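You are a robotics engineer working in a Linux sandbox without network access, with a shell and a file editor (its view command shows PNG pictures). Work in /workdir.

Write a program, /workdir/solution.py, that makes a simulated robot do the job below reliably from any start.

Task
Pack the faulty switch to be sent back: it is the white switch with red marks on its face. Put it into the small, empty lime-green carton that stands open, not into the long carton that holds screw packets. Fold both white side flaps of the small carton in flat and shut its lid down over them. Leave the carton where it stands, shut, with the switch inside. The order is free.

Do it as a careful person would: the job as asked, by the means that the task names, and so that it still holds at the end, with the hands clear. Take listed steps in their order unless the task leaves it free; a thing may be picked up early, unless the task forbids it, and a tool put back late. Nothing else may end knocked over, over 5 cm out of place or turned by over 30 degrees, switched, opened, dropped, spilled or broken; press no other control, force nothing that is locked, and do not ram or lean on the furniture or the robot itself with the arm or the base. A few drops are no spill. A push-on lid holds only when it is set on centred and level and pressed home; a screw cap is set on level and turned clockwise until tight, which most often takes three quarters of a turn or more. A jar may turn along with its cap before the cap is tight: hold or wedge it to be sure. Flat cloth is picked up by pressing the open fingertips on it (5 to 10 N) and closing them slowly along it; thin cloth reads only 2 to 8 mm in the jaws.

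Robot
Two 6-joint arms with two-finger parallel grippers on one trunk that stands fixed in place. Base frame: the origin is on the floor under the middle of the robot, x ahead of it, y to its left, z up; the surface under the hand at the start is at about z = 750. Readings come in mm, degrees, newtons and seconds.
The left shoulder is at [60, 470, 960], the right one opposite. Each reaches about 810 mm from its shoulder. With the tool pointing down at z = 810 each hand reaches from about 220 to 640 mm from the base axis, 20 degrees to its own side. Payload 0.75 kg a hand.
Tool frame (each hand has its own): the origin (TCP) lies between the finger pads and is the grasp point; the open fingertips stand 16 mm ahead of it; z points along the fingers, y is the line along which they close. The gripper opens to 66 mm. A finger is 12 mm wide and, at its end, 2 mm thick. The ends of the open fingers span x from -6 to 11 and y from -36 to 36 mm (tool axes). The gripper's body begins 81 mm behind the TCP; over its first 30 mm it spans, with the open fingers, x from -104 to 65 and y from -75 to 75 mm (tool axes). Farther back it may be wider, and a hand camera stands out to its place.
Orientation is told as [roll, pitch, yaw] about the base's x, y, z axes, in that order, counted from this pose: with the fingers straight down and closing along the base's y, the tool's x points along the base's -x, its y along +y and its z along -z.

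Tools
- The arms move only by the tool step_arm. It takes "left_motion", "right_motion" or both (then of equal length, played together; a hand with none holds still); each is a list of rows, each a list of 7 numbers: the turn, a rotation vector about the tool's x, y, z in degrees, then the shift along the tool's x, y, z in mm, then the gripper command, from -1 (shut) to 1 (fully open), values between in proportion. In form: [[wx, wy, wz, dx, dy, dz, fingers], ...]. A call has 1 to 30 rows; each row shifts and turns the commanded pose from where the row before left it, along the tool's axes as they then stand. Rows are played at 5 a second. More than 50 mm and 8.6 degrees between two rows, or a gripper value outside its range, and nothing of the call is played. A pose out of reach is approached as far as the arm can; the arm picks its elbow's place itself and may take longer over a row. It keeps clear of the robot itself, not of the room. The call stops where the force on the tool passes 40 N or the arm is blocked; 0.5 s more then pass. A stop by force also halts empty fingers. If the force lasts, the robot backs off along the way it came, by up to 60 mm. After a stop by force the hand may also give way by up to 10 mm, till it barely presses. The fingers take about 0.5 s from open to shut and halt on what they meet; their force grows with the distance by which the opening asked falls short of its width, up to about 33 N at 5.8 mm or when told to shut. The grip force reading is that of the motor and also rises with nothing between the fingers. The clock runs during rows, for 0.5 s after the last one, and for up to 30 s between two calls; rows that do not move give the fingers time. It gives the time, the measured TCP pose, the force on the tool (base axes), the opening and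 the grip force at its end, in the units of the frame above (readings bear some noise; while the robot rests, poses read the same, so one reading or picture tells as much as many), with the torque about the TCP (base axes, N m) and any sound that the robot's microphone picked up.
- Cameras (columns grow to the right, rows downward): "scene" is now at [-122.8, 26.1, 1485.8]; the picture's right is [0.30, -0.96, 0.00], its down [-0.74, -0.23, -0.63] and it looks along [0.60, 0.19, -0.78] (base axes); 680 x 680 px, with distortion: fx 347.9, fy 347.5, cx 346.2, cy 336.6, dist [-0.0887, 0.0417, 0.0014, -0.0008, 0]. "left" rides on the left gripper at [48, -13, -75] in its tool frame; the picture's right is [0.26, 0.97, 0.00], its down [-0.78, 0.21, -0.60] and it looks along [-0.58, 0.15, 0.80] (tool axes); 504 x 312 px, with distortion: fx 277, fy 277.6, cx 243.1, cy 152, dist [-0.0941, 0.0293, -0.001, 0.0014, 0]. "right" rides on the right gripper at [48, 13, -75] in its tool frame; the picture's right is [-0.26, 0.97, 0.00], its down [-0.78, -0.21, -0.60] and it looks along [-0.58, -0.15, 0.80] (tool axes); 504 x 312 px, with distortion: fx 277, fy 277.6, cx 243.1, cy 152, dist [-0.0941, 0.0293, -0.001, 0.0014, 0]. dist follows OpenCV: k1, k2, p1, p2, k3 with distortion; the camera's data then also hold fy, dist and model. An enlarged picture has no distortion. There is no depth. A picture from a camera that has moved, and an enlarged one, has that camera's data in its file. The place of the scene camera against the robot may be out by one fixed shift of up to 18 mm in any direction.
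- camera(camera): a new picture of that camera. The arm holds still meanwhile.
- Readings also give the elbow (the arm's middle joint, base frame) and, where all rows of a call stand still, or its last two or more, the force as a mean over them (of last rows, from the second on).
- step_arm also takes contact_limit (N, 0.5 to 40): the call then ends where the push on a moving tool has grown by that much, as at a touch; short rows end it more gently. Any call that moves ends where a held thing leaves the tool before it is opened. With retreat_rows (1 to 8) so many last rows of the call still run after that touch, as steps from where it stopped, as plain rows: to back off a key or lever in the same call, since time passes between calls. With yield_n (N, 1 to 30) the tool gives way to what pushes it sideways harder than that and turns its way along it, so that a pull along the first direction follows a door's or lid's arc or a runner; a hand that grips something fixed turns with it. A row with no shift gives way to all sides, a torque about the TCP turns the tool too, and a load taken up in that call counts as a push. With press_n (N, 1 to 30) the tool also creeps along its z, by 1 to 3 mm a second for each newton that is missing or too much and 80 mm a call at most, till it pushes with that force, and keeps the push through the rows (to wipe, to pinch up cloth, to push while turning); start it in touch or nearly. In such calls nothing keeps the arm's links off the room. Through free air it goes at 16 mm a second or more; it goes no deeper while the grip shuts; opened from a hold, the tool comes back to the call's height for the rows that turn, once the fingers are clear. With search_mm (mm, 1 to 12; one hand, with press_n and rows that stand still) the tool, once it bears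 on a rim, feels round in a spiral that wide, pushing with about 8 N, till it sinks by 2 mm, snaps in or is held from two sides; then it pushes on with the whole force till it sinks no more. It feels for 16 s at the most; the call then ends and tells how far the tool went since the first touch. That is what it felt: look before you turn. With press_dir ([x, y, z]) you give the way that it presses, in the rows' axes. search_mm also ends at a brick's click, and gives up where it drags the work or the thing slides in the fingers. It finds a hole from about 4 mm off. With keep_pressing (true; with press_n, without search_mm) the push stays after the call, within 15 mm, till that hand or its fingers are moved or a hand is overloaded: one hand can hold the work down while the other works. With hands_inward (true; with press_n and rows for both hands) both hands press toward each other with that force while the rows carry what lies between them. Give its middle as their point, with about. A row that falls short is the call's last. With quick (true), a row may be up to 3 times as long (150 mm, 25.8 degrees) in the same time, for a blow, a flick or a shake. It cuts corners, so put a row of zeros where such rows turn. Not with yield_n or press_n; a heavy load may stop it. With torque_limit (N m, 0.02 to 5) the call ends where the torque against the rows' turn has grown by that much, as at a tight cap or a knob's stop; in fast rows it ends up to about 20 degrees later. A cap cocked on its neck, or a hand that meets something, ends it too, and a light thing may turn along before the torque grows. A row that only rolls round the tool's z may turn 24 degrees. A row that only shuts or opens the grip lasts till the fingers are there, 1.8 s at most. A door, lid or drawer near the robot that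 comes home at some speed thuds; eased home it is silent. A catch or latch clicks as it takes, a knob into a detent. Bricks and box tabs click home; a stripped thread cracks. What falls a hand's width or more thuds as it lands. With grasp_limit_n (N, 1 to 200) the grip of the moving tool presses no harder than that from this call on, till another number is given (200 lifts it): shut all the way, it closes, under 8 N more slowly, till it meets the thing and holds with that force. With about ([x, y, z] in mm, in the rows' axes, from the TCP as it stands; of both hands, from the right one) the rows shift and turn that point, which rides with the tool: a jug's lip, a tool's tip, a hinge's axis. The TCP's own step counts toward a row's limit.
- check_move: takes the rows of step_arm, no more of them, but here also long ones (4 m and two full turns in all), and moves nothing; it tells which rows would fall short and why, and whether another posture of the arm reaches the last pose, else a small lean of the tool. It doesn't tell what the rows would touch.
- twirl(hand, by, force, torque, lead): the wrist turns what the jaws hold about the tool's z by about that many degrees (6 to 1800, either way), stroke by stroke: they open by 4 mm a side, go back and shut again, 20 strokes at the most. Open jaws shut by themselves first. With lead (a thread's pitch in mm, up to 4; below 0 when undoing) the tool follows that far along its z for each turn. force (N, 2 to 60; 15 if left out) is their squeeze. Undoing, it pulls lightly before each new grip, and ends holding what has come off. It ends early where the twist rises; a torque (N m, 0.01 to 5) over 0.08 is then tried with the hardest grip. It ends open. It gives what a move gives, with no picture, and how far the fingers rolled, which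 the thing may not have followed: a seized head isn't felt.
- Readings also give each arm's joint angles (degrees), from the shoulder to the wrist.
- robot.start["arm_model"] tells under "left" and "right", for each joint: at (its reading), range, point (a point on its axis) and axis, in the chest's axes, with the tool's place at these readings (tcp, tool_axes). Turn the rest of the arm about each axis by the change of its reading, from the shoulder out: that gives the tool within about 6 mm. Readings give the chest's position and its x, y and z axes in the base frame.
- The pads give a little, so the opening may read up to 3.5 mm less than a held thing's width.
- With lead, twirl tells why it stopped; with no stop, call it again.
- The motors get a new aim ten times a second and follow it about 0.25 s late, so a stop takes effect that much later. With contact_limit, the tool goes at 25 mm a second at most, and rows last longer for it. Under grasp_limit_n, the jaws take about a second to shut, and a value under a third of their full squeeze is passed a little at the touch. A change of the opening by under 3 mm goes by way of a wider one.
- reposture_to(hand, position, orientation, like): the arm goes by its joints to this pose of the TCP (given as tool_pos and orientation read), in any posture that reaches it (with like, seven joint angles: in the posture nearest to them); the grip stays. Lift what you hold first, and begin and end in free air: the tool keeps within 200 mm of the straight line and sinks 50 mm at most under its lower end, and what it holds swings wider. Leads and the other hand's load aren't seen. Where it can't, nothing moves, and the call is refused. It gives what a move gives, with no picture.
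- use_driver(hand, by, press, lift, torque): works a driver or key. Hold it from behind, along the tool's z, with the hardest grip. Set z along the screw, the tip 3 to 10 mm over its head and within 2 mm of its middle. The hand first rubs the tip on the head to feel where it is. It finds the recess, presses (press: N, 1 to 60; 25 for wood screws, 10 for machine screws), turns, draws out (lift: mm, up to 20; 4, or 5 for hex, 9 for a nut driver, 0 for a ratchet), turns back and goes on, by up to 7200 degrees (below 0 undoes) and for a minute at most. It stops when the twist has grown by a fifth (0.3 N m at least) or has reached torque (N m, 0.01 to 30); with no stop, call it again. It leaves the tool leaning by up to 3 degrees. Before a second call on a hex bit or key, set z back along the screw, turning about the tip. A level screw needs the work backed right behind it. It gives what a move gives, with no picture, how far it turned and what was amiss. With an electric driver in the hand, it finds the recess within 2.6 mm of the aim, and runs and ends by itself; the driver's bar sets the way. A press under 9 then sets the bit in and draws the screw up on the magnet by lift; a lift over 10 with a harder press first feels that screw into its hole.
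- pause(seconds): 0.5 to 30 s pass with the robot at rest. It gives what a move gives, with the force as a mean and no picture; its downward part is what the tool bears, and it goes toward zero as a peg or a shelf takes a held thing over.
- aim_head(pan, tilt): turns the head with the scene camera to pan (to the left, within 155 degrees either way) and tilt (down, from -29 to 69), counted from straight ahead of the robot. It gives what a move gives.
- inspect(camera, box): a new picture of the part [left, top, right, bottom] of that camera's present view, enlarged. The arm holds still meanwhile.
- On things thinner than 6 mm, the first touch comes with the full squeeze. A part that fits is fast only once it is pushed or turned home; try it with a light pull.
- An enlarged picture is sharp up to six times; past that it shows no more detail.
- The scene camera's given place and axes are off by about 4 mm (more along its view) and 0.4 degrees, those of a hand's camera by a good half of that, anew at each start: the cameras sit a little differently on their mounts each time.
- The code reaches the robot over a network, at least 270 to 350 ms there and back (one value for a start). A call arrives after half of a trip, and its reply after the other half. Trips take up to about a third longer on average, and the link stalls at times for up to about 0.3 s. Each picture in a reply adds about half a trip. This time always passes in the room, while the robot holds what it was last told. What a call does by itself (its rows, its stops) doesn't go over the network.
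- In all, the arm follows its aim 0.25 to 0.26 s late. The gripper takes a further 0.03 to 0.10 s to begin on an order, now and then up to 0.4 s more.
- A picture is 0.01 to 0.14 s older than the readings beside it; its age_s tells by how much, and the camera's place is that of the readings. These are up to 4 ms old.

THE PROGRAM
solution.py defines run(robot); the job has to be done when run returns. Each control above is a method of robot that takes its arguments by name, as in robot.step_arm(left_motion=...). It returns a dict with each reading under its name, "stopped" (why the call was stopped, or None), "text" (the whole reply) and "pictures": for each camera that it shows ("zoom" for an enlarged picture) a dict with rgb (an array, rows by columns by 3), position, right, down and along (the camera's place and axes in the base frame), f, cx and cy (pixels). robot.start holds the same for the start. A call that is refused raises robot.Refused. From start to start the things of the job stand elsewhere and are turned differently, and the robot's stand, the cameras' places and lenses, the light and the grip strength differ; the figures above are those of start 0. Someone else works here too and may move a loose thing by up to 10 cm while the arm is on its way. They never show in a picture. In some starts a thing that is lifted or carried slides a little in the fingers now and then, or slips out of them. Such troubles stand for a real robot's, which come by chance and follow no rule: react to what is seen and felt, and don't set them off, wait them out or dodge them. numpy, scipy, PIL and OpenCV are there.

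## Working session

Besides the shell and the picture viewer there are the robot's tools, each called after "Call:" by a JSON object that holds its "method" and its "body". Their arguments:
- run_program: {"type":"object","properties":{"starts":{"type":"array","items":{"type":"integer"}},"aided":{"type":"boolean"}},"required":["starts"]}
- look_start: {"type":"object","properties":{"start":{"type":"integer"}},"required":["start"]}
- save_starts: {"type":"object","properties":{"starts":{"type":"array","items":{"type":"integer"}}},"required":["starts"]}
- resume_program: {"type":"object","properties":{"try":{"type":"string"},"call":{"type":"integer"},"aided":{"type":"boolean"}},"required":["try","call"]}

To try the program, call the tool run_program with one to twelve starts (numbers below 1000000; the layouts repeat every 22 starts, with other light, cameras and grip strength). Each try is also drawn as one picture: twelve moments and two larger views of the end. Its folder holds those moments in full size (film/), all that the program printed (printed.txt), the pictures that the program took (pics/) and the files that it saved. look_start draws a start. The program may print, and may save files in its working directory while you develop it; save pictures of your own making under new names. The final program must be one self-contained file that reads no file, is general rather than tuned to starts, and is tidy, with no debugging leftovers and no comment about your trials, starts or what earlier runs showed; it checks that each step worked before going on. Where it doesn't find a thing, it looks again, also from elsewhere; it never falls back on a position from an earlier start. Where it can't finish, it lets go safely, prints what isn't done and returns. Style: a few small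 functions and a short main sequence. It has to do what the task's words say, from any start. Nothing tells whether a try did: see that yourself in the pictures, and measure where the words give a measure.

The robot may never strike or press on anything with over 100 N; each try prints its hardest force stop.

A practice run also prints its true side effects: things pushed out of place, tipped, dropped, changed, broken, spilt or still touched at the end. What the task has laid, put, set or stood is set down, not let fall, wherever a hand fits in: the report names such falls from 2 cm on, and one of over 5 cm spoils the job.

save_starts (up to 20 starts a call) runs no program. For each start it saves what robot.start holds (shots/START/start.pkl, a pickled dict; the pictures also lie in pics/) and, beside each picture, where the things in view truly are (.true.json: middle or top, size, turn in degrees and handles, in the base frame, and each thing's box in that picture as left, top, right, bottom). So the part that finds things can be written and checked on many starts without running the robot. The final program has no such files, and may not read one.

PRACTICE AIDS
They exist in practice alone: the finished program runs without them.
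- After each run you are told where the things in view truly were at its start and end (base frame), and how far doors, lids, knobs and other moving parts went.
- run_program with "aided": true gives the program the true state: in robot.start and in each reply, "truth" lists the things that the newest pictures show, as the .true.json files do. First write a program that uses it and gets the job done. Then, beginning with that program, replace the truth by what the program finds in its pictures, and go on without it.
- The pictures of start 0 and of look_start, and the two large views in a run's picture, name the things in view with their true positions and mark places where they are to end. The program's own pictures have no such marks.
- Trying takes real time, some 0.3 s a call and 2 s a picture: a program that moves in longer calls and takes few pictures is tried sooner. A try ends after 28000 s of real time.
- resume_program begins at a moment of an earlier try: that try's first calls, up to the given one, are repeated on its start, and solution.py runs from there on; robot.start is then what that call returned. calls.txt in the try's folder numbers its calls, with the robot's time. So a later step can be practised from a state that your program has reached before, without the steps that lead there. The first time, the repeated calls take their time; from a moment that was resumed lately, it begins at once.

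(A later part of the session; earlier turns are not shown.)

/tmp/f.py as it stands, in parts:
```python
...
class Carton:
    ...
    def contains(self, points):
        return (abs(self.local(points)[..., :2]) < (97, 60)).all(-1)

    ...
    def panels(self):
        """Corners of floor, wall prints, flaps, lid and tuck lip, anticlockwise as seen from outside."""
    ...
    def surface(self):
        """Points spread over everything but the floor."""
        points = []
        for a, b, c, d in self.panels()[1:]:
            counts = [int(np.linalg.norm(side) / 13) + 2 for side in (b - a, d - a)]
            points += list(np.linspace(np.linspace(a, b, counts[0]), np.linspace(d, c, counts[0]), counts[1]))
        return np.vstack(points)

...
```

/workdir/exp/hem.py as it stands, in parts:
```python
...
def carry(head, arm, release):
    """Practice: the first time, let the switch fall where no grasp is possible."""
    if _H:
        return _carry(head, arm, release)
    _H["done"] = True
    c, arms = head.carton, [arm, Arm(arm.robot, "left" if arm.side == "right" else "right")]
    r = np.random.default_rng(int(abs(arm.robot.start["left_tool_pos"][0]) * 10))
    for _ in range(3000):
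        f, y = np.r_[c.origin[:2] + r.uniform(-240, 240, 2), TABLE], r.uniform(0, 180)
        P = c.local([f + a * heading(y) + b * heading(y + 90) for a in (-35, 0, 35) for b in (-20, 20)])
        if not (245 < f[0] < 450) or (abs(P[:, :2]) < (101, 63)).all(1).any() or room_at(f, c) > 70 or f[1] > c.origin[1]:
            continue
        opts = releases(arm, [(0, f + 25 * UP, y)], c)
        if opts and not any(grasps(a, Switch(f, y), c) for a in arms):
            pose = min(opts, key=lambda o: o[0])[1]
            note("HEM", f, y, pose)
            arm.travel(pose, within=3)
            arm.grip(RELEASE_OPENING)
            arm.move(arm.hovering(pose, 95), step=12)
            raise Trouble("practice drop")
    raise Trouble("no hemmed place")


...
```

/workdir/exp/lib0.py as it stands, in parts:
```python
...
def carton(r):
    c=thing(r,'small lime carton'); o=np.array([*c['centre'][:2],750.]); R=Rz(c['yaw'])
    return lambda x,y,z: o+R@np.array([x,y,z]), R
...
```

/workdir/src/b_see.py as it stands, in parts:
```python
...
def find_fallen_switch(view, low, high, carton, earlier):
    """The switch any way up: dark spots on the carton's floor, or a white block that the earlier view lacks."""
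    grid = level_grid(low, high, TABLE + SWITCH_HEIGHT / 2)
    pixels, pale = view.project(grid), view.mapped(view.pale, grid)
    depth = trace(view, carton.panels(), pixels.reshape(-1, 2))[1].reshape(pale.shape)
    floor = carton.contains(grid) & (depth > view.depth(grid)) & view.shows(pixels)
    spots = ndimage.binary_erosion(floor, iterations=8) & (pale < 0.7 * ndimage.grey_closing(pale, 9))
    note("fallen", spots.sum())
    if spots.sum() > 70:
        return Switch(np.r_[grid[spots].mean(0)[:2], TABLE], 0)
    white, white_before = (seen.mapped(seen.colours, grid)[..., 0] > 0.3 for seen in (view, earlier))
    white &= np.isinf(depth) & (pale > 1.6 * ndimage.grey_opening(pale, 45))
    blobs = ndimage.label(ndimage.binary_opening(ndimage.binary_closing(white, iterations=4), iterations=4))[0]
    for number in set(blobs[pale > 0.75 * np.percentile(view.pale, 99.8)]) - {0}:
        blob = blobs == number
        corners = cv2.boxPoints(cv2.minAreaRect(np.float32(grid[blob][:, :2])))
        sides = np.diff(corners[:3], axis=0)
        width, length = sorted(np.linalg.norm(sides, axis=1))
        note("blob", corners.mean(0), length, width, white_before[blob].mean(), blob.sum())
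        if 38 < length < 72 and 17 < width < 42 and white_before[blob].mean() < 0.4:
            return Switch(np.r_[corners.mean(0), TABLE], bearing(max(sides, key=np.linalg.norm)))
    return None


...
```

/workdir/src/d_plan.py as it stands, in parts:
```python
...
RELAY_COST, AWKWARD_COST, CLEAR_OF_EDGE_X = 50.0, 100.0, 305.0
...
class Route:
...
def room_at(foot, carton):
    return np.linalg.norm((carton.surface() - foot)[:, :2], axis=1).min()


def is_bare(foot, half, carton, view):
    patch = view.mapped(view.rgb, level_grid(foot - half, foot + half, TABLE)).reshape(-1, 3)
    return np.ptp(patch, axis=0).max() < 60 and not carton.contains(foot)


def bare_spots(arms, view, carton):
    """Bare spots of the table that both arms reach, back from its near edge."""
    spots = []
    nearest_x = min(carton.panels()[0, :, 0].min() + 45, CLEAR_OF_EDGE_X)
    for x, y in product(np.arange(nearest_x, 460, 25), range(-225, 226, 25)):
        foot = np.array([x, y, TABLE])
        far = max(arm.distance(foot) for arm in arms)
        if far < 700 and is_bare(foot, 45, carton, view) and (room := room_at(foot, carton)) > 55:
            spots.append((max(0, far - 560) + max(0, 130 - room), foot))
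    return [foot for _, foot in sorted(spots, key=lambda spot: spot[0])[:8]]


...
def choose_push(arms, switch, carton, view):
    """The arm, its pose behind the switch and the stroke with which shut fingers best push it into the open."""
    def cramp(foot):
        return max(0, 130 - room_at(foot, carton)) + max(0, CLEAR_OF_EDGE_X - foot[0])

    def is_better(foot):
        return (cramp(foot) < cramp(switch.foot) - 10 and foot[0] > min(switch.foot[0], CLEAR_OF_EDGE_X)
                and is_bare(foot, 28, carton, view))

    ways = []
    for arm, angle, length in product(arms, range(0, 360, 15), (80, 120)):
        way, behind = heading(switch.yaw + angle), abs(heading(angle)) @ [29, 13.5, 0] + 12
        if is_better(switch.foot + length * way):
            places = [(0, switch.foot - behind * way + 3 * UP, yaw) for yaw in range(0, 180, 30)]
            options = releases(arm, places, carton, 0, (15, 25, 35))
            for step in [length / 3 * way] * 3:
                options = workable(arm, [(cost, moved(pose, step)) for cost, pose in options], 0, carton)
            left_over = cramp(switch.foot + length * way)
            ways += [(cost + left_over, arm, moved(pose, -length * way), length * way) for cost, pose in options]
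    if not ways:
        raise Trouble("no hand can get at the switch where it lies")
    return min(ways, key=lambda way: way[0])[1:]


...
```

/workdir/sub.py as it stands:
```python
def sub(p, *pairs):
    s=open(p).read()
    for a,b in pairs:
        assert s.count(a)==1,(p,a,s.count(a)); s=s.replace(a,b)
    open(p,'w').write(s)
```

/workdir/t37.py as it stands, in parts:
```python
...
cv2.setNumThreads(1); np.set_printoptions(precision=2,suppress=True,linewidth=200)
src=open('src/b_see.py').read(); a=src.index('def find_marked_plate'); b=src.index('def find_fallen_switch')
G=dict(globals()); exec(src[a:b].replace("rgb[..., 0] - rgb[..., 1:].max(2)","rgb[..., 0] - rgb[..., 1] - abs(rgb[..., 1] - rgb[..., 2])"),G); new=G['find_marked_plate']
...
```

Call:
{"method": "run_program", "body": {"starts": [13,18,7,15], "aided": true}}

```text
start 13: the program ran to its end; ended at 318 s after 135 calls; force stops 0; side effects: returned switch on the floor; picture: runs/038_start13/film.png
truly, at the start (base frame, mm): red-crossed returned switch middle [455.0, -357.0, 758.0], turned 29.0 degrees; small lime carton middle [437.0, -191.0, 784.0], turned 67.0 degrees; small lime carton left flap middle [383.0, -299.0, 839.0], turned to 130.2 degrees (shut 0.0, open 175.0); small lime carton right flap middle [476.0, -77.0, 839.0], turned to 130.0 degrees (shut 0.0, open 175.0); small lime carton lid middle [337.0, -149.0, 869.0], turned to 130.4 degrees (shut 0.0, open 170.0); piano switch rocker middle [455.0, -357.0, 769.0], turned to 0.0 degrees (shut 0.0, open 10.0); spare phone middle [364.0, -518.0, 755.0], turned -82.0 degrees; blue bottle cap middle [395.0, 183.0, 758.0], turned -90.0 degrees; blanking plate middle [504.0, -476.0, 768.0], turned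 180.0 degrees; green card scrap middle [560.0, 34.0, 753.0], its own corners [[531.0, 50.0, 753.0], [566.0, 2.0, 753.0], [589.0, 18.0, 752.0], [554.0, 66.0, 754.0]], 100% lying open; blanking plate middle [568.0, -465.0, 782.0], turned -97.0 degrees; blanking plate middle [553.0, -473.0, 766.0], turned 37.0 degrees; earbud case lid middle [449.0, -618.0, 774.0], turned to -0.0 degrees (shut 0.0, open 100.0); blanking plate middle [556.0, -500.0, 765.0], turned -180.0 degrees; clear wrapper middle [584.0, -75.0, 754.0], its own corners [[613.0, -132.0, 752.0], [630.0, -33.0, 752.0], [560.0, -17.0, 755.0], [535.0, -113.0, 752.0]], 98% lying open; green bottle cap middle [541.0, -538.0, 762.0], turned -90.0 degrees
truly, at the end (base frame, mm): small lime carton middle [437.0, -189.0, 784.0], turned 67.0 degrees; small lime carton left flap middle [405.0, -248.0, 814.0], turned to -0.0 degrees (shut 0.0, open 175.0); small lime carton right flap middle [477.0, -75.0, 839.0], turned to 130.2 degrees (shut 0.0, open 175.0); small lime carton lid middle [337.0, -147.0, 869.0], turned to 130.9 degrees (shut 0.0, open 170.0); spare phone middle [372.0, -518.0, 755.0], turned -82.0 degrees; blanking plate middle [504.0, -476.0, 768.0], turned 180.0 degrees; earbud case lid middle [449.0, -618.0, 774.0], turned to -0.0 degrees (shut 0.0, open 100.0); earbud case middle [449.0, -616.0, 760.0], turned -42.0 degrees; blanking plate middle [568.0, -465.0, 782.0], turned -97.0 degrees; blanking plate middle [553.0, -473.0, 766.0], turned 37.0 degrees; green bottle cap middle [541.0, -538.0, 762.0], turned -90.0 degrees; blanking plate middle [556.0, -500.0, 765.0], turned -180.0 degrees; fennel sachet middle [555.0, -539.0, 754.0], its own corners [[514.0, -504.0, 754.0], [514.0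, -574.0, 754.0], [595.0, -574.0, 754.0], [595.0, -504.0, 754.0]], 100% lying open; blanking plate middle [592.0, -461.0, 764.0], turned -96.0 degrees; blanking plate middle [626.0, -489.0, 774.0], turned 152.0 degrees; black phone middle [549.0, -649.0, 759.0], turned -71.0 degrees
truly, parts that move: small lime carton left flap turns from 0 (shut) to 175 (open) degrees: 130.2 at the start, -0 to 130.2 on the way, -0 at the end; small lime carton right flap turns from 0 (shut) to 175 (open) degrees: 130 at the start, 130 to 130.2 on the way, 130.2 at the end; small lime carton lid turns from 0 (shut) to 170 (open) degrees: 130.4 at the start, 130.4 to 130.9 on the way, 130.9 at the end; piano switch rocker turns from 0 (shut) to 10 (open) degrees: 0 at the start, 0 to 0 on the way, 0 at the end; earbud case lid turns from 0 (shut) to 100 (open) degrees: -0 at the start, -0 to -0 on the way, -0 at the end; piano switch rocker turns from 0 (shut) to 10 (open) degrees: 0 at the start, 0 to 0 on the way, 0 at the end; piano switch rocker turns from 0 (shut) to 10 (open) degrees: 0 at the start, 0 to 0 on the way, 0 at the end; piano switch rocker turns from 0 (shut) to 10 (open) degrees: 0 at the start, 0 to 0 on the way, 0 at the end
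Setback: practice drop
Setback: the switch is no longer where it was
Setback: the switch is no longer where it was
Setback: the fingers missed the switch
False

start 18: the program ran to its end; ended at 400 s after 147 calls; force stops 0; side effects: none; picture: runs/038_start18/film.png
truly, at the start (base frame, mm): red-crossed returned switch middle [273.0, -228.0, 758.0], turned 103.0 degrees; small lime carton middle [338.0, 123.0, 782.0], turned 133.0 degrees; small lime carton left flap middle [414.0, 30.0, 838.0], turned to 130.0 degrees (shut 0.0, open 175.0); small lime carton right flap middle [252.0, 207.0, 838.0], turned to 130.0 degrees (shut 0.0, open 175.0); small lime carton lid middle [260.0, 51.0, 870.0], turned to 130.2 degrees (shut 0.0, open 170.0); blue bottle cap middle [298.0, 310.0, 758.0], turned -90.0 degrees; green card scrap middle [510.0, -16.0, 753.0], its own corners [[481.0, 0.0, 753.0], [516.0, -49.0, 753.0], [539.0, -32.0, 752.0], [504.0, 16.0, 754.0]], 100% lying open; piano switch rocker middle [273.0, -228.0, 769.0], turned to 0.0 degrees (shut 0.0, open 10.0); clear wrapper middle [534.0, -125.0, 754.0], its own corners [[563.0, -182.0, 752.0], [580.0, -83.0, 752.0], [510.0, -67.0, 755.0], [485.0, -164.0, 752.0]], 98% lying open; clear wrapper middle [549.0, 264.0, 756.0], its own corners [[491.0, 238.0, 756.0], [597.0, 223.0, 753.0], [607.0, 289.0, 760.0], [502.0, 307.0, 753.0]], 100% lying open; clear wrapper middle [554.0, 166.0, 755.0], its own corners [[495.0, 186.0, 753.0], [565.0, 104.0, 753.0], [614.0, 150.0, 755.0], [546.0, 227.0, 757.0]], 98% lying open; clear wrapper middle [598.0, 61.0, 755.0], its own corners [[552.0, 36.0, 752.0], [626.0, 18.0, 764.0], [645.0, 82.0, 752.0], [567.0, 105.0, 754.0]], 95%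 lying open; clear wrapper middle [583.0, 360.0, 757.0], its own corners [[529.0, 375.0, 755.0], [583.0, 305.0, 755.0], [638.0, 345.0, 762.0], [585.0, 415.0, 758.0]], 100% lying open; piano switch rocker middle [659.0, -16.0, 771.0], turned to 0.0 degrees (shut 0.0, open 10.0); wrapped piano switch middle [659.0, -16.0, 761.0], turned -35.0 degrees; small brown card middle [635.0, 350.0, 753.0], its own corners [[488.0, 246.0, 753.0], [788.0, 255.0, 752.0], [781.0, 455.0, 752.0], [482.0, 446.0, 752.0]], 100% lying open
truly, at the end (base frame, mm): red-crossed returned switch middle [355.0, 138.0, 764.0], turned 44.0 degrees; small lime carton middle [340.0, 122.0, 782.0], turned 132.0 degrees; small lime carton left flap middle [416.0, 29.0, 838.0], turned to 130.1 degrees (shut 0.0, open 175.0); small lime carton right flap middle [255.0, 206.0, 838.0], turned to 130.1 degrees (shut 0.0, open 175.0); small lime carton lid middle [262.0, 50.0, 870.0], turned to 130.3 degrees (shut 0.0, open 170.0); blanking plate middle [454.0, -526.0, 768.0], turned 180.0 degrees; spare phone middle [314.0, -568.0, 755.0], turned -82.0 degrees; blanking plate middle [518.0, -515.0, 782.0], turned -97.0 degrees; blanking plate middle [503.0, -523.0, 766.0], turned 37.0 degrees; blue bottle cap middle [298.0, 310.0, 758.0], turned -90.0 degrees; blanking plate middle [505.0, -550.0, 765.0], turned -180.0 degrees; earbud case lid middle [399.0, -668.0, 774.0], turned to -0.0 degrees (shut 0.0, open 100.0); green bottle cap middle [491.0, -588.0, 762.0], turned -90.0 degrees; blanking plate middle [542.0, -511.0, 764.0], turned -97.0 degrees; earbud case middle [399.0, -667.0, 760.0], turned -42.0 degrees; fennel sachet middle [504.0, -589.0, 754.0], its own corners [[464.0, -554.0,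 754.0], [464.0, -624.0, 754.0], [545.0, -624.0, 754.0], [545.0, -554.0, 754.0]], 100% lying open
truly, parts that move: small lime carton left flap turns from 0 (shut) to 175 (open) degrees: 130 at the start, 130 to 130.1 on the way, 130.1 at the end; small lime carton right flap turns from 0 (shut) to 175 (open) degrees: 130 at the start, 130 to 130.1 on the way, 130.1 at the end; small lime carton lid turns from 0 (shut) to 170 (open) degrees: 130.2 at the start, 130.2 to 130.3 on the way, 130.3 at the end; piano switch rocker turns from 0 (shut) to 10 (open) degrees: 0 at the start, 0 to 0 on the way, 0 at the end; piano switch rocker turns from 0 (shut) to 10 (open) degrees: 0 at the start, 0 to 0 on the way, 0 at the end; earbud case lid turns from 0 (shut) to 100 (open) degrees: -0 at the start, -0 to -0 on the way, -0 at the end; piano switch rocker turns from 0 (shut) to 10 (open) degrees: 0 at the start, 0 to 0 on the way, 0 at the end; piano switch rocker turns from 0 (shut) to 10 (open) degrees: 0 at the start, 0 to 0 on the way, -0 at the end
Setback: practice drop
True

start 7: the program ran to its end; ended at 235 s after 84 calls; force stops 0; side effects: none; picture: runs/038_start7/film.png
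truly, at the start (base frame, mm): red-crossed returned switch middle [401.0, -210.0, 758.0], turned -37.0 degrees; small lime carton middle [331.0, -34.0, 782.0], turned 32.0 degrees; small lime carton left flap middle [225.0, -91.0, 838.0], turned to 130.0 degrees (shut 0.0, open 175.0); small lime carton right flap middle [430.0, 35.0, 838.0], turned to 130.0 degrees (shut 0.0, open 175.0); small lime carton lid middle [275.0, 57.0, 870.0], turned to 130.2 degrees (shut 0.0, open 170.0); blue bottle cap middle [345.0, 177.0, 758.0], turned -90.0 degrees; piano switch rocker middle [401.0, -210.0, 769.0], turned to 0.0 degrees (shut 0.0, open 10.0)
truly, at the end (base frame, mm): red-crossed returned switch middle [334.0, -39.0, 760.0], turned -58.0 degrees; small lime carton middle [332.0, -33.0, 782.0], turned 32.0 degrees; small lime carton left flap middle [226.0, -90.0, 838.0], turned to 130.1 degrees (shut 0.0, open 175.0); small lime carton right flap middle [430.0, 36.0, 838.0], turned to 130.1 degrees (shut 0.0, open 175.0); small lime carton lid middle [276.0, 58.0, 870.0], turned to 130.3 degrees (shut 0.0, open 170.0); blanking plate middle [454.0, -476.0, 768.0], turned 180.0 degrees; spare phone middle [314.0, -518.0, 755.0], turned -82.0 degrees; earbud case lid middle [399.0, -618.0, 774.0], turned to -0.0 degrees (shut 0.0, open 100.0); blanking plate middle [518.0, -465.0, 782.0], turned -97.0 degrees; earbud case middle [399.0, -617.0, 760.0], turned -42.0 degrees; green bottle cap middle [491.0, -538.0, 762.0], turned -90.0 degrees; blanking plate middle [503.0, -473.0, 766.0], turned 37.0 degrees; blanking plate middle [505.0, -500.0, 765.0], turned -180.0 degrees; fennel sachet middle [505.0, -539.0, 754.0], its own corners [[464.0, -504.0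, 754.0], [464.0, -574.0, 754.0], [545.0, -574.0, 754.0], [545.0, -504.0, 754.0]], 100% lying open; blanking plate middle [542.0, -461.0, 764.0], turned -97.0 degrees; blanking plate middle [576.0, -489.0, 774.0], turned 152.0 degrees
truly, parts that move: small lime carton left flap turns from 0 (shut) to 175 (open) degrees: 130 at the start, 130 to 130.1 on the way, 130.1 at the end; small lime carton right flap turns from 0 (shut) to 175 (open) degrees: 130 at the start, 130 to 130.1 on the way, 130.1 at the end; small lime carton lid turns from 0 (shut) to 170 (open) degrees: 130.2 at the start, 130.2 to 130.3 on the way, 130.3 at the end; piano switch rocker turns from 0 (shut) to 10 (open) degrees: 0 at the start, 0 to 0 on the way, 0 at the end; earbud case lid turns from 0 (shut) to 100 (open) degrees: -0 at the start, -0 to -0 on the way, -0 at the end; piano switch rocker turns from 0 (shut) to 10 (open) degrees: 0 at the start, 0 to 0 on the way, -0 at the end; piano switch rocker turns from 0 (shut) to 10 (open) degrees: 0 at the start, 0 to 0 on the way, 0 at the end; piano switch rocker turns from 0 (shut) to 10 (open) degrees: -0 at the start, -0 to -0 on the way, -0 at the end
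Setback: practice drop
True

start 15: the program ran to its end; ended at 285 s after 76 calls; force stops 0; side effects: none; picture: runs/038_start15/film.png
truly, at the start (base frame, mm): red-crossed returned switch middle [387.0, -189.0, 758.0], turned -110.0 degrees; small lime carton middle [322.0, 18.0, 782.0], turned 64.0 degrees; small lime carton left flap middle [263.0, -87.0, 838.0], turned to 130.0 degrees (shut 0.0, open 175.0); small lime carton right flap middle [369.0, 129.0, 838.0], turned to 130.0 degrees (shut 0.0, open 175.0); small lime carton lid middle [226.0, 65.0, 870.0], turned to 130.2 degrees (shut 0.0, open 170.0); piano switch rocker middle [387.0, -189.0, 769.0], turned to 0.0 degrees (shut 0.0, open 10.0); clear wrapper middle [534.0, -125.0, 754.0], its own corners [[563.0, -182.0, 752.0], [580.0, -83.0, 752.0], [510.0, -67.0, 755.0], [485.0, -164.0, 752.0]], 98% lying open; green card scrap middle [510.0, -16.0, 753.0], its own corners [[481.0, 0.0, 753.0], [516.0, -49.0, 753.0], [539.0, -32.0, 752.0], [504.0, 16.0, 754.0]], 100% lying open; wrapped screw packet middle [616.0, -276.0, 757.0], its own corners [[634.0, -292.0, 757.0], [625.0, -254.0, 756.0], [597.0, -261.0, 757.0], [607.0, -298.0, 757.0]], 100% lying open; wrapped screw packet middle [648.0, -196.0, 757.0], its own corners [[642.0, -173.0, 756.0], [628.0, -208.0, 756.0], [655.0, -219.0, 757.0], [668.0, -183.0, 757.0]], 100% lying open; piano switch rocker middle [667.0, -146.0, 771.0], turned to 0.0 degrees (shut 0.0, open 10.0); blue bottle cap middle [345.0, 396.0, 758.0], turned -90.0 degrees; clear switch sleeve middle [660.0, -165.0, 761.0], its own corners [[660.0, -102.0, 762.0], [620.0, -215.0, 759.0], [658.0, -229.0, 759.0], [700.0, -116.0, 762.0]],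 84% lying open; clear switch sleeve middle [624.0, -308.0, 761.0], its own corners [[660.0, -359.0, 762.0], [628.0, -244.0, 759.0], [589.0, -254.0, 759.0], [619.0, -371.0, 762.0]], 83% lying open; wrapped piano switch middle [667.0, -146.0, 761.0], turned -110.0 degrees; piano switch rocker middle [629.0, -327.0, 771.0], turned to 0.0 degrees (shut 0.0, open 10.0)
truly, at the end (base frame, mm): red-crossed returned switch middle [394.0, -41.0, 758.0], turned -112.0 degrees; small lime carton middle [322.0, 18.0, 782.0], turned 64.0 degrees; small lime carton left flap middle [263.0, -87.0, 838.0], turned to 130.0 degrees (shut 0.0, open 175.0); small lime carton right flap middle [369.0, 129.0, 838.0], turned to 130.0 degrees (shut 0.0, open 175.0); small lime carton lid middle [226.0, 65.0, 870.0], turned to 130.2 degrees (shut 0.0, open 170.0); blue bottle cap middle [345.0, 396.0, 758.0], turned -90.0 degrees; blanking plate middle [454.0, -526.0, 768.0], turned 180.0 degrees; spare phone middle [314.0, -568.0, 755.0], turned -82.0 degrees; blanking plate middle [518.0, -515.0, 782.0], turned -97.0 degrees; blanking plate middle [503.0, -523.0, 766.0], turned 37.0 degrees; blanking plate middle [505.0, -550.0, 765.0], turned -180.0 degrees; green bottle cap middle [491.0, -588.0, 762.0], turned -90.0 degrees; earbud case lid middle [399.0, -668.0, 774.0], turned to -0.0 degrees (shut 0.0, open 100.0); blanking plate middle [542.0, -511.0, 764.0], turned -97.0 degrees; earbud case middle [399.0, -667.0, 760.0], turned -42.0 degrees; fennel sachet middle [504.0, -589.0, 754.0], its own corners [[464.0, -554.0, 754.0], [464.0, -624.0, 754.0], [545.0, -624.0, 754.0], [545.0, -554.0, 754.0]], 100% lying open
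truly, parts that move: small lime carton left flap turns from 0 (shut) to 175 (open) degrees: 130 at the start, 130 to 130 on the way, 130 at the end; small lime carton right flap turns from 0 (shut) to 175 (open) degrees: 130 at the start, 130 to 130 on the way, 130 at the end; small lime carton lid turns from 0 (shut) to 170 (open) degrees: 130.2 at the start, 130.2 to 130.2 on the way, 130.2 at the end; piano switch rocker turns from 0 (shut) to 10 (open) degrees: 0 at the start, 0 to 0 on the way, 0 at the end; piano switch rocker turns from 0 (shut) to 10 (open) degrees: 0 at the start, 0 to 0 on the way, 0 at the end; piano switch rocker turns from 0 (shut) to 10 (open) degrees: 0 at the start, 0 to 0 on the way, 0 at the end; earbud case lid turns from 0 (shut) to 100 (open) degrees: -0 at the start, -0 to -0 on the way, -0 at the end; piano switch rocker turns from 0 (shut) to 10 (open) degrees: 0 at the start, 0 to 0 on the way, 0 at the end
Setback: practice drop
Setback: no hand can get at the switch where it lies
Setback: no hand can get at the switch where it lies
Setback: no hand can get at the switch where it lies
False
```

```bash
cd /workdir && for s in 13 15; do echo == $s; grep -v "^fit\|^sight" runs/038_start$s/log.txt | awk '/^HEM/{p=1} p' | grep -v "press<\|fold<" | head -70 | cut -c1-200; done
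```

```text
== 13
HEM [ 248.  -227.7  750. ] 171.91299588570976 [ 248.  -227.7  778.    12.3   15.8   -8.1]
play r 173.5 rise<travel [ 409 -378  967    9    5   28] err [-0.8 -1.1 -2.7] Fz -10.0 gap 24.4   T [437 -189 784] 67 1 [-0 130.2 130.9] sw [420 -377 968] 27 4
play r 177.3 travel<carry [ 251 -228  781   13   16   -8] err [ 2.7 -0.2  2.8] Fz 7.3 gap 24.4   T [437 -189 784] 67 1 [-0 130.2 130.9] sw [258 -228 782] -5 20
play r 178.6 travel<carry [ 249 -228  777   12   16   -8] err [ 0.5 -0.6 -0.6] Fz 8.5 gap 24.4   T [437 -189 784] 67 1 [-0 130.2 130.9] sw [256 -228 779] -5 20
grip r 181.3 carry<advance [ 249 -229  777   13   16   -8] err  Fz -1.7 gap 38.4  thud T [437 -189 784] 67 1 [-0 130.2 130.9] sw [471 -31 13] -112 179
play r 183.9 carry<advance [ 208 -253  862   12   15   -8] err [-0.8 -2.9 -2.1] Fz -11.2 gap 38.4   T [437 -189 784] 67 1 [-0 130.2 130.9] sw [472 -29 12] -112 180
trouble practice drop
play r 186.0 rise<travel [ 182 -286  969   12   16   -8] err [-1.8 -2.8 -1.1] Fz -10.1 gap 38.4   T [437 -189 784] 67 1 [-0 130.2 130.9] sw [472 -29 12] -112 180
play r 188.9 travel<park [ 352 -470 1060    0    1   -1] err [ 1.7  0.3 -0.4] Fz -9.0 gap 38.4   T [437 -189 784] 67 1 [-0 130.2 130.9] sw [472 -29 12] -112 180
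fallen 0
blob [ 542.4 -487.1] 129.45222 90.179375 0.9854791868344628 5165
blob [ 362. -278.] 5.656854 5.656854 1.0 41
spot None
fallen 0
blob [ 362. -278.] 5.656854 5.656854 1.0 41
spot None
fallen 0
blob [553.5 -20.5] 7.071068 7.071068 1.0 60
blob [589.8 179.3] 13.435029 9.899495 1.0 134
blob [550.3 234.2] 26.657585 22.505316 1.0 434
blob [589.  277.5] 10.606602 9.192389 1.0 103
blob [537.5 312. ] 9.192389 7.7781744 1.0 81
spot None
fallen 0
blob [550.5 244.5] 15.556349 11.313708 1.0 167
blob [590.2 276.8] 10.606602 9.899495 1.0 110
blob [537.  311.5] 10.606602 7.7781744 1.0 91
blob [590.8 420.6] 38.710464 29.41061 1.0 763
spot None
play r 196.2 travel<survey [ 502 -338  970    1    0   16] err [2.7 3.3 0.3] Fz -5.7 gap 66.0   T [437 -189 784] 67 1 [-0 130.2 130.9] sw [472 -29 12] -112 180
fallen 0
blob [ 551.6 -522.7] 11.313708 8.485281 0.33980582524271846 103
blob [ 575.6 -467.3] 150.14363 85.64874 0.9525697295766672 7063
blob [ 767.1 -407.2] 55.0 29.0 0.9983416252072969 1206
blob [ 760.6 -280.2] 173.0 42.0 0.8957983193277311 4760
blob [ 669.1 -248.4] 123.4454 41.196476 1.0 4131
blob [ 699.8 -160.4] 26.16295 14.142136 1.0 306
blob [ 776.3 -126.9] 11.313708 10.606602 0.926829268292683 123
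spot None
play r 199.4 travel<survey [ 559 -218  969    3    2   27] err [-0.8  0.8 -0.9] Fz -7.2 gap 66.0   T [437 -189 784] 67 1 [-0 130.2 130.9] sw [472 -29 12] -112 180
fallen 0
blob [ 765.7 -396.3] 31.0 14.0 0.9709762532981531 379
blob [ 750.2 -363.8] 16.263456 10.606602 1.0 169
blob [ 669.2 -252.4] 123.383804 41.21719 0.9997538158542589 4062
blob [ 795.6 -248.3] 93.8006 85.04849 0.938248502994012 5344
blob [ 705.3 -108.8] 131.42055 40.843426 1.0 4375
blob [ 798.9 -120.3] 64.94571 13.162223 1.0 787
blob [755.    3.4] 43.133514 38.18376 1.0 1560
blob [823.7  23.7] 17.67767 17.67767 1.0 257
spot None
play r 203.1 travel<survey [ 364 -390  966    0    0   14] err [-0.2  4.1 -4. ] Fz 3.0 gap 66.0   T [437 -189 784] 67 1 [-0 130.2 130.9] sw [472 -29 12] -112 180
fallen 0
blob [ 558.9 -462.8] 181.53566 80.13741 0.9499931870827089 7339
blob [ 408.7 -488.3] 40.187225 39.815147 0.0 1196
spot [ 408.7 -488.3  750. ] 7.1
play r 206.0 travel<survey [ 339 -484  969    0    0   -3] err [-0.   0.5 -1.4] Fz -1.5 gap 66.0   T [437 -189 784] 67 1 [-0 130.2 130.9] sw [472 -29 12] -112 180
fallen 0
blob [ 538.1 -552.7] 84.07624 34.298794 0.46133509583608723 1513
blob [ 400.1 -514.4] 67.74083 42.850655 0.0 2363
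blob [ 551.4 -468.8] 153.69212 76.36988 0.8596760443307758 5865
blob [ 619.5 -473.1] 12.727922 12.020815 1.0 135
spot None
routes (np.float64(35.7), 'right', array([ 409., -488.,  754.,    0.,    0.,    7.]), array([ 442., -164.,  755.,    0.,    0., -113.]))
play r 221.9 travel<line_up [ 393 -491  842    0    0    7] err [ 1.3 -0.9  2.5] Fz 6.7 gap 46.0   T [437 -189 784] 67 1 [-0 130.2 130.9] sw [472 -29 12] -112 180
fallen 0
blob [ 409.5 -517. ] 53.210884 46.01688 0.0 2033
spot None
trouble the switch is no longer where it was
play r 224.9 rise<travel [ 390 -491  965   -1    0    7] err [-2.3  0.5 -5. ] Fz -8.9 gap 46.0   T [437 -189 784] 67 1 [-0 130.2 130.9] sw [472 -29 12] -112 180
play r 226.8 travel<park [ 350 -470 1060    0    0    0] err [-0.5 -0.6  0.2] Fz -9.4 gap 46.0   T [437 -189 784] 67 1 [-0 130.2 130.9] sw [472 -29 12] -112 180
== 15
HEM [402.  -31.6 750. ] 47.96179428276695 [402.  -31.6 778.  -23.7  18.5  48. ]
play r 136.6 rise<travel [ 389 -184  966    0    0   68] err [-1.9 -2.2 -4.4] Fz -9.7 gap 23.5   T [322 18 782] 64 0 [130 130 130.2] sw [387 -193 972] -111 1
play r 140.5 travel<carry [401 -33 777 -23  18  48] err [-0.8 -0.9 -1.4] Fz 4.2 gap 23.5   T [322 18 782] 64 0 [130 130 130.2] sw [398 -43 780] -130 29
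grip r 142.4 carry<advance [400 -33 773 -24  18  47] err  Fz 3.9 gap 38.4   T [322 18 782] 64 0 [130 130 130.2] sw [394 -41 758] -112 0
play r 145.1 carry<advance [424 -75 856 -24  18  48] err [-2.1  0.7 -5.3] Fz -9.6 gap 38.4   T [322 18 782] 64 0 [130 130 130.2] sw [394 -41 758] -112 0
trouble practice drop
play r 147.4 rise<travel [ 478 -114  969  -19   22   48] err [ 0.5  0.1 -0.9] Fz 5.1 gap 38.4   T [322 18 782] 64 0 [130 130 130.2] sw [394 -41 758] -112 0
play r 151.1 travel<park [ 348 -471 1064    1    1    0] err [-1.9 -1.1  4.4] Fz 7.5 gap 38.4   T [322 18 782] 64 0 [130 130 130.2] sw [394 -41 758] -112 0
fallen 0
blob [565.  -97.5] 12.020815 10.606602 1.0 134
blob [401.3 -53.9] 23.702307 9.391506 0.4756756756756757 185
blob [416.5 -20. ] 7.7781744 6.363961 0.6896551724137931 58
spot None
fallen 0
blob [400.8 -53.8] 12.727922 9.192389 0.48148148148148145 108
blob [416.5 -20. ] 7.7781744 6.363961 0.6896551724137931 58
blob [553.  58.] 5.656854 5.656854 1.0 41
blob [566.7 120.4] 37.798306 22.761637 1.0 506
blob [508.5 190.5] 25.455845 24.04163 1.0 450
blob [548.8 222.8] 25.455845 17.67767 1.0 381
blob [591. 235.] 5.656854 5.656854 1.0 41
blob [495.5 265. ] 13.435029 12.020815 1.0 136
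blob [575.  342.9] 56.691113 28.111238 1.0 884
spot None
fallen 0
blob [ 589.3 -653.3] 14.142136 13.435029 0.9834254143646409 181
blob [ 512.2 -525.9] 169.6471 95.958046 0.9821792807300054 9315
spot None
fallen 0
blob [495.8 265.2] 14.142136 12.020815 1.0 137
blob [584.8 331.7] 35.177834 20.523897 1.0 452
blob [584. 412.] 19.79899 19.79899 1.0 311
spot None
play r 159.0 travel<survey [ 406 -156  969    0   -1   42] err [ 0.1 -0.  -1.3] Fz -6.2 gap 66.0   T [322 18 782] 64 0 [130 130 130.2] sw [394 -41 758] -112 0
spot [399.8 -32.9 750. ] -114.6
play r 161.3 travel<survey [356 -88 968   0   0  52] err [-0.7  0.  -1.7] Fz -6.7 gap 66.0   T [322 18 782] 64 0 [130 130 130.2] sw [394 -41 758] -112 0
spot [397.  -33.3 750. ] -112.5
routes
routes
trouble no hand can get at the switch where it lies
play r 194.5 travel<park [ 349 -469 1060    1    1    0] err [-0.7  0.7  0.1] Fz -6.8 gap 66.0   T [322 18 782] 64 0 [130 130 130.2] sw [394 -41 758] -112 0
fallen 0
blob [565.  -97.5] 12.020815 10.606602 1.0 134
blob [401.3 -53.9] 23.702307 9.391506 0.4756756756756757 185
blob [417. -19.] 9.899495 7.071068 0.68 75
spot None
fallen 0
blob [401.9 -51.7] 19.230179 8.497038 0.4855072463768116 138
blob [417. -19.] 9.899495 7.071068 0.68 75
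blob [553.  58.] 5.656854 5.656854 1.0 41
blob [567.4 121.7] 37.794044 25.45632 1.0 531
blob [508.5 190.5] 25.455845 24.04163 1.0 443
blob [548.5 222.5] 25.455845 18.384777 1.0 378
blob [591. 235.] 5.656854 5.656854 1.0 41
blob [495.8 265.8] 13.435029 11.313708 1.0 131
blob [575.4 343.3] 56.52218 28.836931 1.0 991
spot None
fallen 0
blob [ 589.5 -653. ] 14.849242 13.435029 0.9788359788359788 189
blob [ 512.1 -525.9] 169.82999 95.958046 0.9800384286934244 9368
spot None
fallen 0
blob [495.5 265.5] 14.142136 12.727922 1.0 142
blob [584.3 327.8] 24.04163 20.506096 1.0 331
blob [581.4 409.7] 25.92323 19.180868 1.0 361
spot None
play r 203.1 travel<survey [ 406 -157  970    0    0   42] err [ 0.4 -1.  -0.5] Fz -7.1 gap 66.0   T [322 18 782] 64 0 [130 130 130.2] sw [394 -41 758] -112 0
spot [398.7 -33.3 750. ] -113.6
play r 205.4 travel<survey [355 -87 971   0   0  52] err [-1.3  1.2  0.5] Fz -7.4 gap 66.0   T [322 18 782] 64 0 [130 130 130.2] sw [394 -41 758] -112 0
spot [396.5 -33.3 750. ] -112.1
```

```bash
cd /workdir && grep -h -B1 "^spot \[" runs/0*/log.txt | grep "^blob" | awk '{print}' | sed 's/\[ */[/' | cut -c1-100 | head -90
```

```text
blob [415.4 -211.8] 48.699085 28.460499 0.13584574934268187 1141
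blob [294.3 -153.2] 71.593575 32.51525 0.051682106289614824 2051
blob [315.9 -94.1] 65.77936 30.872427 0.0 1974
blob [316.1 -94.4] 65.612 30.87735 0.0 1953
blob [316.  -93.9] 65.658356 30.906118 0.0 1961
blob [409.5 -34.5] 45.254833 18.384777 0.36079077429983525 607
blob [409.2 -35.8] 46.837654 17.854794 0.36288998357963875 609
blob [451.  -71.5] 46.75808 18.643812 0.2986577181208054 596
blob [451.2 -71.8] 46.740856 19.15143 0.295 600
blob [451.1 -71.5] 46.74086 18.629982 0.29747899159663865 595
blob [409.8 -38.2] 59.402546 18.59962 0.26243781094527363 804
blob [409.5 -38.4] 59.42235 18.148504 0.27 800
blob [408.7 -488.3] 40.187225 39.815147 0.0 1196
blob [409.7 -490.5] 42.754917 39.683475 0.0 1274
blob [408.3 -489.6] 42.606724 40.303665 0.0 1316
blob [336.5 -27. ] 55.0 24.0 0.0 1036
blob [337. -27.] 51.405167 22.256187 0.0 920
blob [343.2 -151.1] 58.467133 24.738993 0.0 1098
blob [342.9 -149.9] 58.540035 25.576502 0.0 1185
blob [343.  -149.1] 54.90716 25.49074 0.0 1083
blob [341.7 -148.5] 58.40242 26.262127 0.0 1158
blob [302.8 -97.6] 56.142044 24.745066 0.0 1082
blob [326.  -97.3] 52.085785 25.01801 0.0 1031
blob [317.7 -97.2] 61.026104 25.066841 0.0 1302
blob [317.9 -97.3] 65.996254 26.198875 0.0 1400
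```

```bash
cd /workdir && python3 - <<'EOF'
from sub import sub
sub('src/b_see.py',("38 < length < 72 and 17 < width < 42 and","38 < length < 72 and 17 < width < 0.6 * length and"))
sub('src/d_plan.py',('''    def is_better(foot):
        return (cramp(foot) < cramp(switch.foot) - 10 and foot[0] > min(switch.foot[0], CLEAR_OF_EDGE_X)
                and is_bare(foot, 28, carton, view))

''',''),
('''        if is_better(switch.foot + length * way):
''','''        end = switch.foot + length * way
        if cramp(end) < cramp(switch.foot) - 10 and end[0] > min(switch.foot[0], CLEAR_OF_EDGE_X):
'''),
('''            left_over = cramp(switch.foot + length * way)
''','''            left_over = cramp(end) + 100 * (not is_bare(end, 28, view))
'''),
('''    def cramp(foot):
        return max(0, 130 - room_at(foot, carton)) + max(0, CLEAR_OF_EDGE_X - foot[0])
''','''    def cramp(foot):
        return max(0, 130 - room_at(foot, carton)) + max(0, CLEAR_OF_EDGE_X - foot[0])
'''),
('''    return np.linalg.norm((carton.surface() - foot)[:, :2], axis=1).min()
''','''    return 0 if carton.contains(foot) else np.linalg.norm((carton.surface() - foot)[:, :2], axis=1).min()
'''),
('def is_bare(foot, half, carton, view):','def is_bare(foot, half, view):'),
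('.max() < 60 and not carton.contains(foot)','.max() < 60'),
('is_bare(foot, 45, carton, view)','is_bare(foot, 45, view)'))
sub('exp/hem.py',("245 < f[0] < 450","max(275, c.panels()[0, :, 0].min() + 25) < f[0] < 450"))
EOF
sed -n '/^def choose_push/,/^def fold_path/p' src/d_plan.py; ./build.sh exp/hem.py
```

```text
def choose_push(arms, switch, carton, view):
    """The arm, its pose behind the switch and the stroke with which shut fingers best push it into the open."""
    def cramp(foot):
        return max(0, 130 - room_at(foot, carton)) + max(0, CLEAR_OF_EDGE_X - foot[0])

    ways = []
    for arm, angle, length in product(arms, range(0, 360, 15), (80, 120)):
        way, behind = heading(switch.yaw + angle), abs(heading(angle)) @ [29, 13.5, 0] + 12
        end = switch.foot + length * way
        if cramp(end) < cramp(switch.foot) - 10 and end[0] > min(switch.foot[0], CLEAR_OF_EDGE_X):
            places = [(0, switch.foot - behind * way + 3 * UP, yaw) for yaw in range(0, 180, 30)]
            options = releases(arm, places, carton, 0, (15, 25, 35))
            for step in [length / 3 * way] * 3:
                options = workable(arm, [(cost, moved(pose, step)) for cost, pose in options], 0, carton)
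            left_over = cramp(end) + 100 * (not is_bare(end, 28, view))
            ways += [(cost + left_over, arm, moved(pose, -length * way), length * way) for cost, pose in options]
    if not ways:
        raise Trouble("no hand can get at the switch where it lies")
    return min(ways, key=lambda way: way[0])[1:]


def fold_path(arm, carton, part, slant):
```

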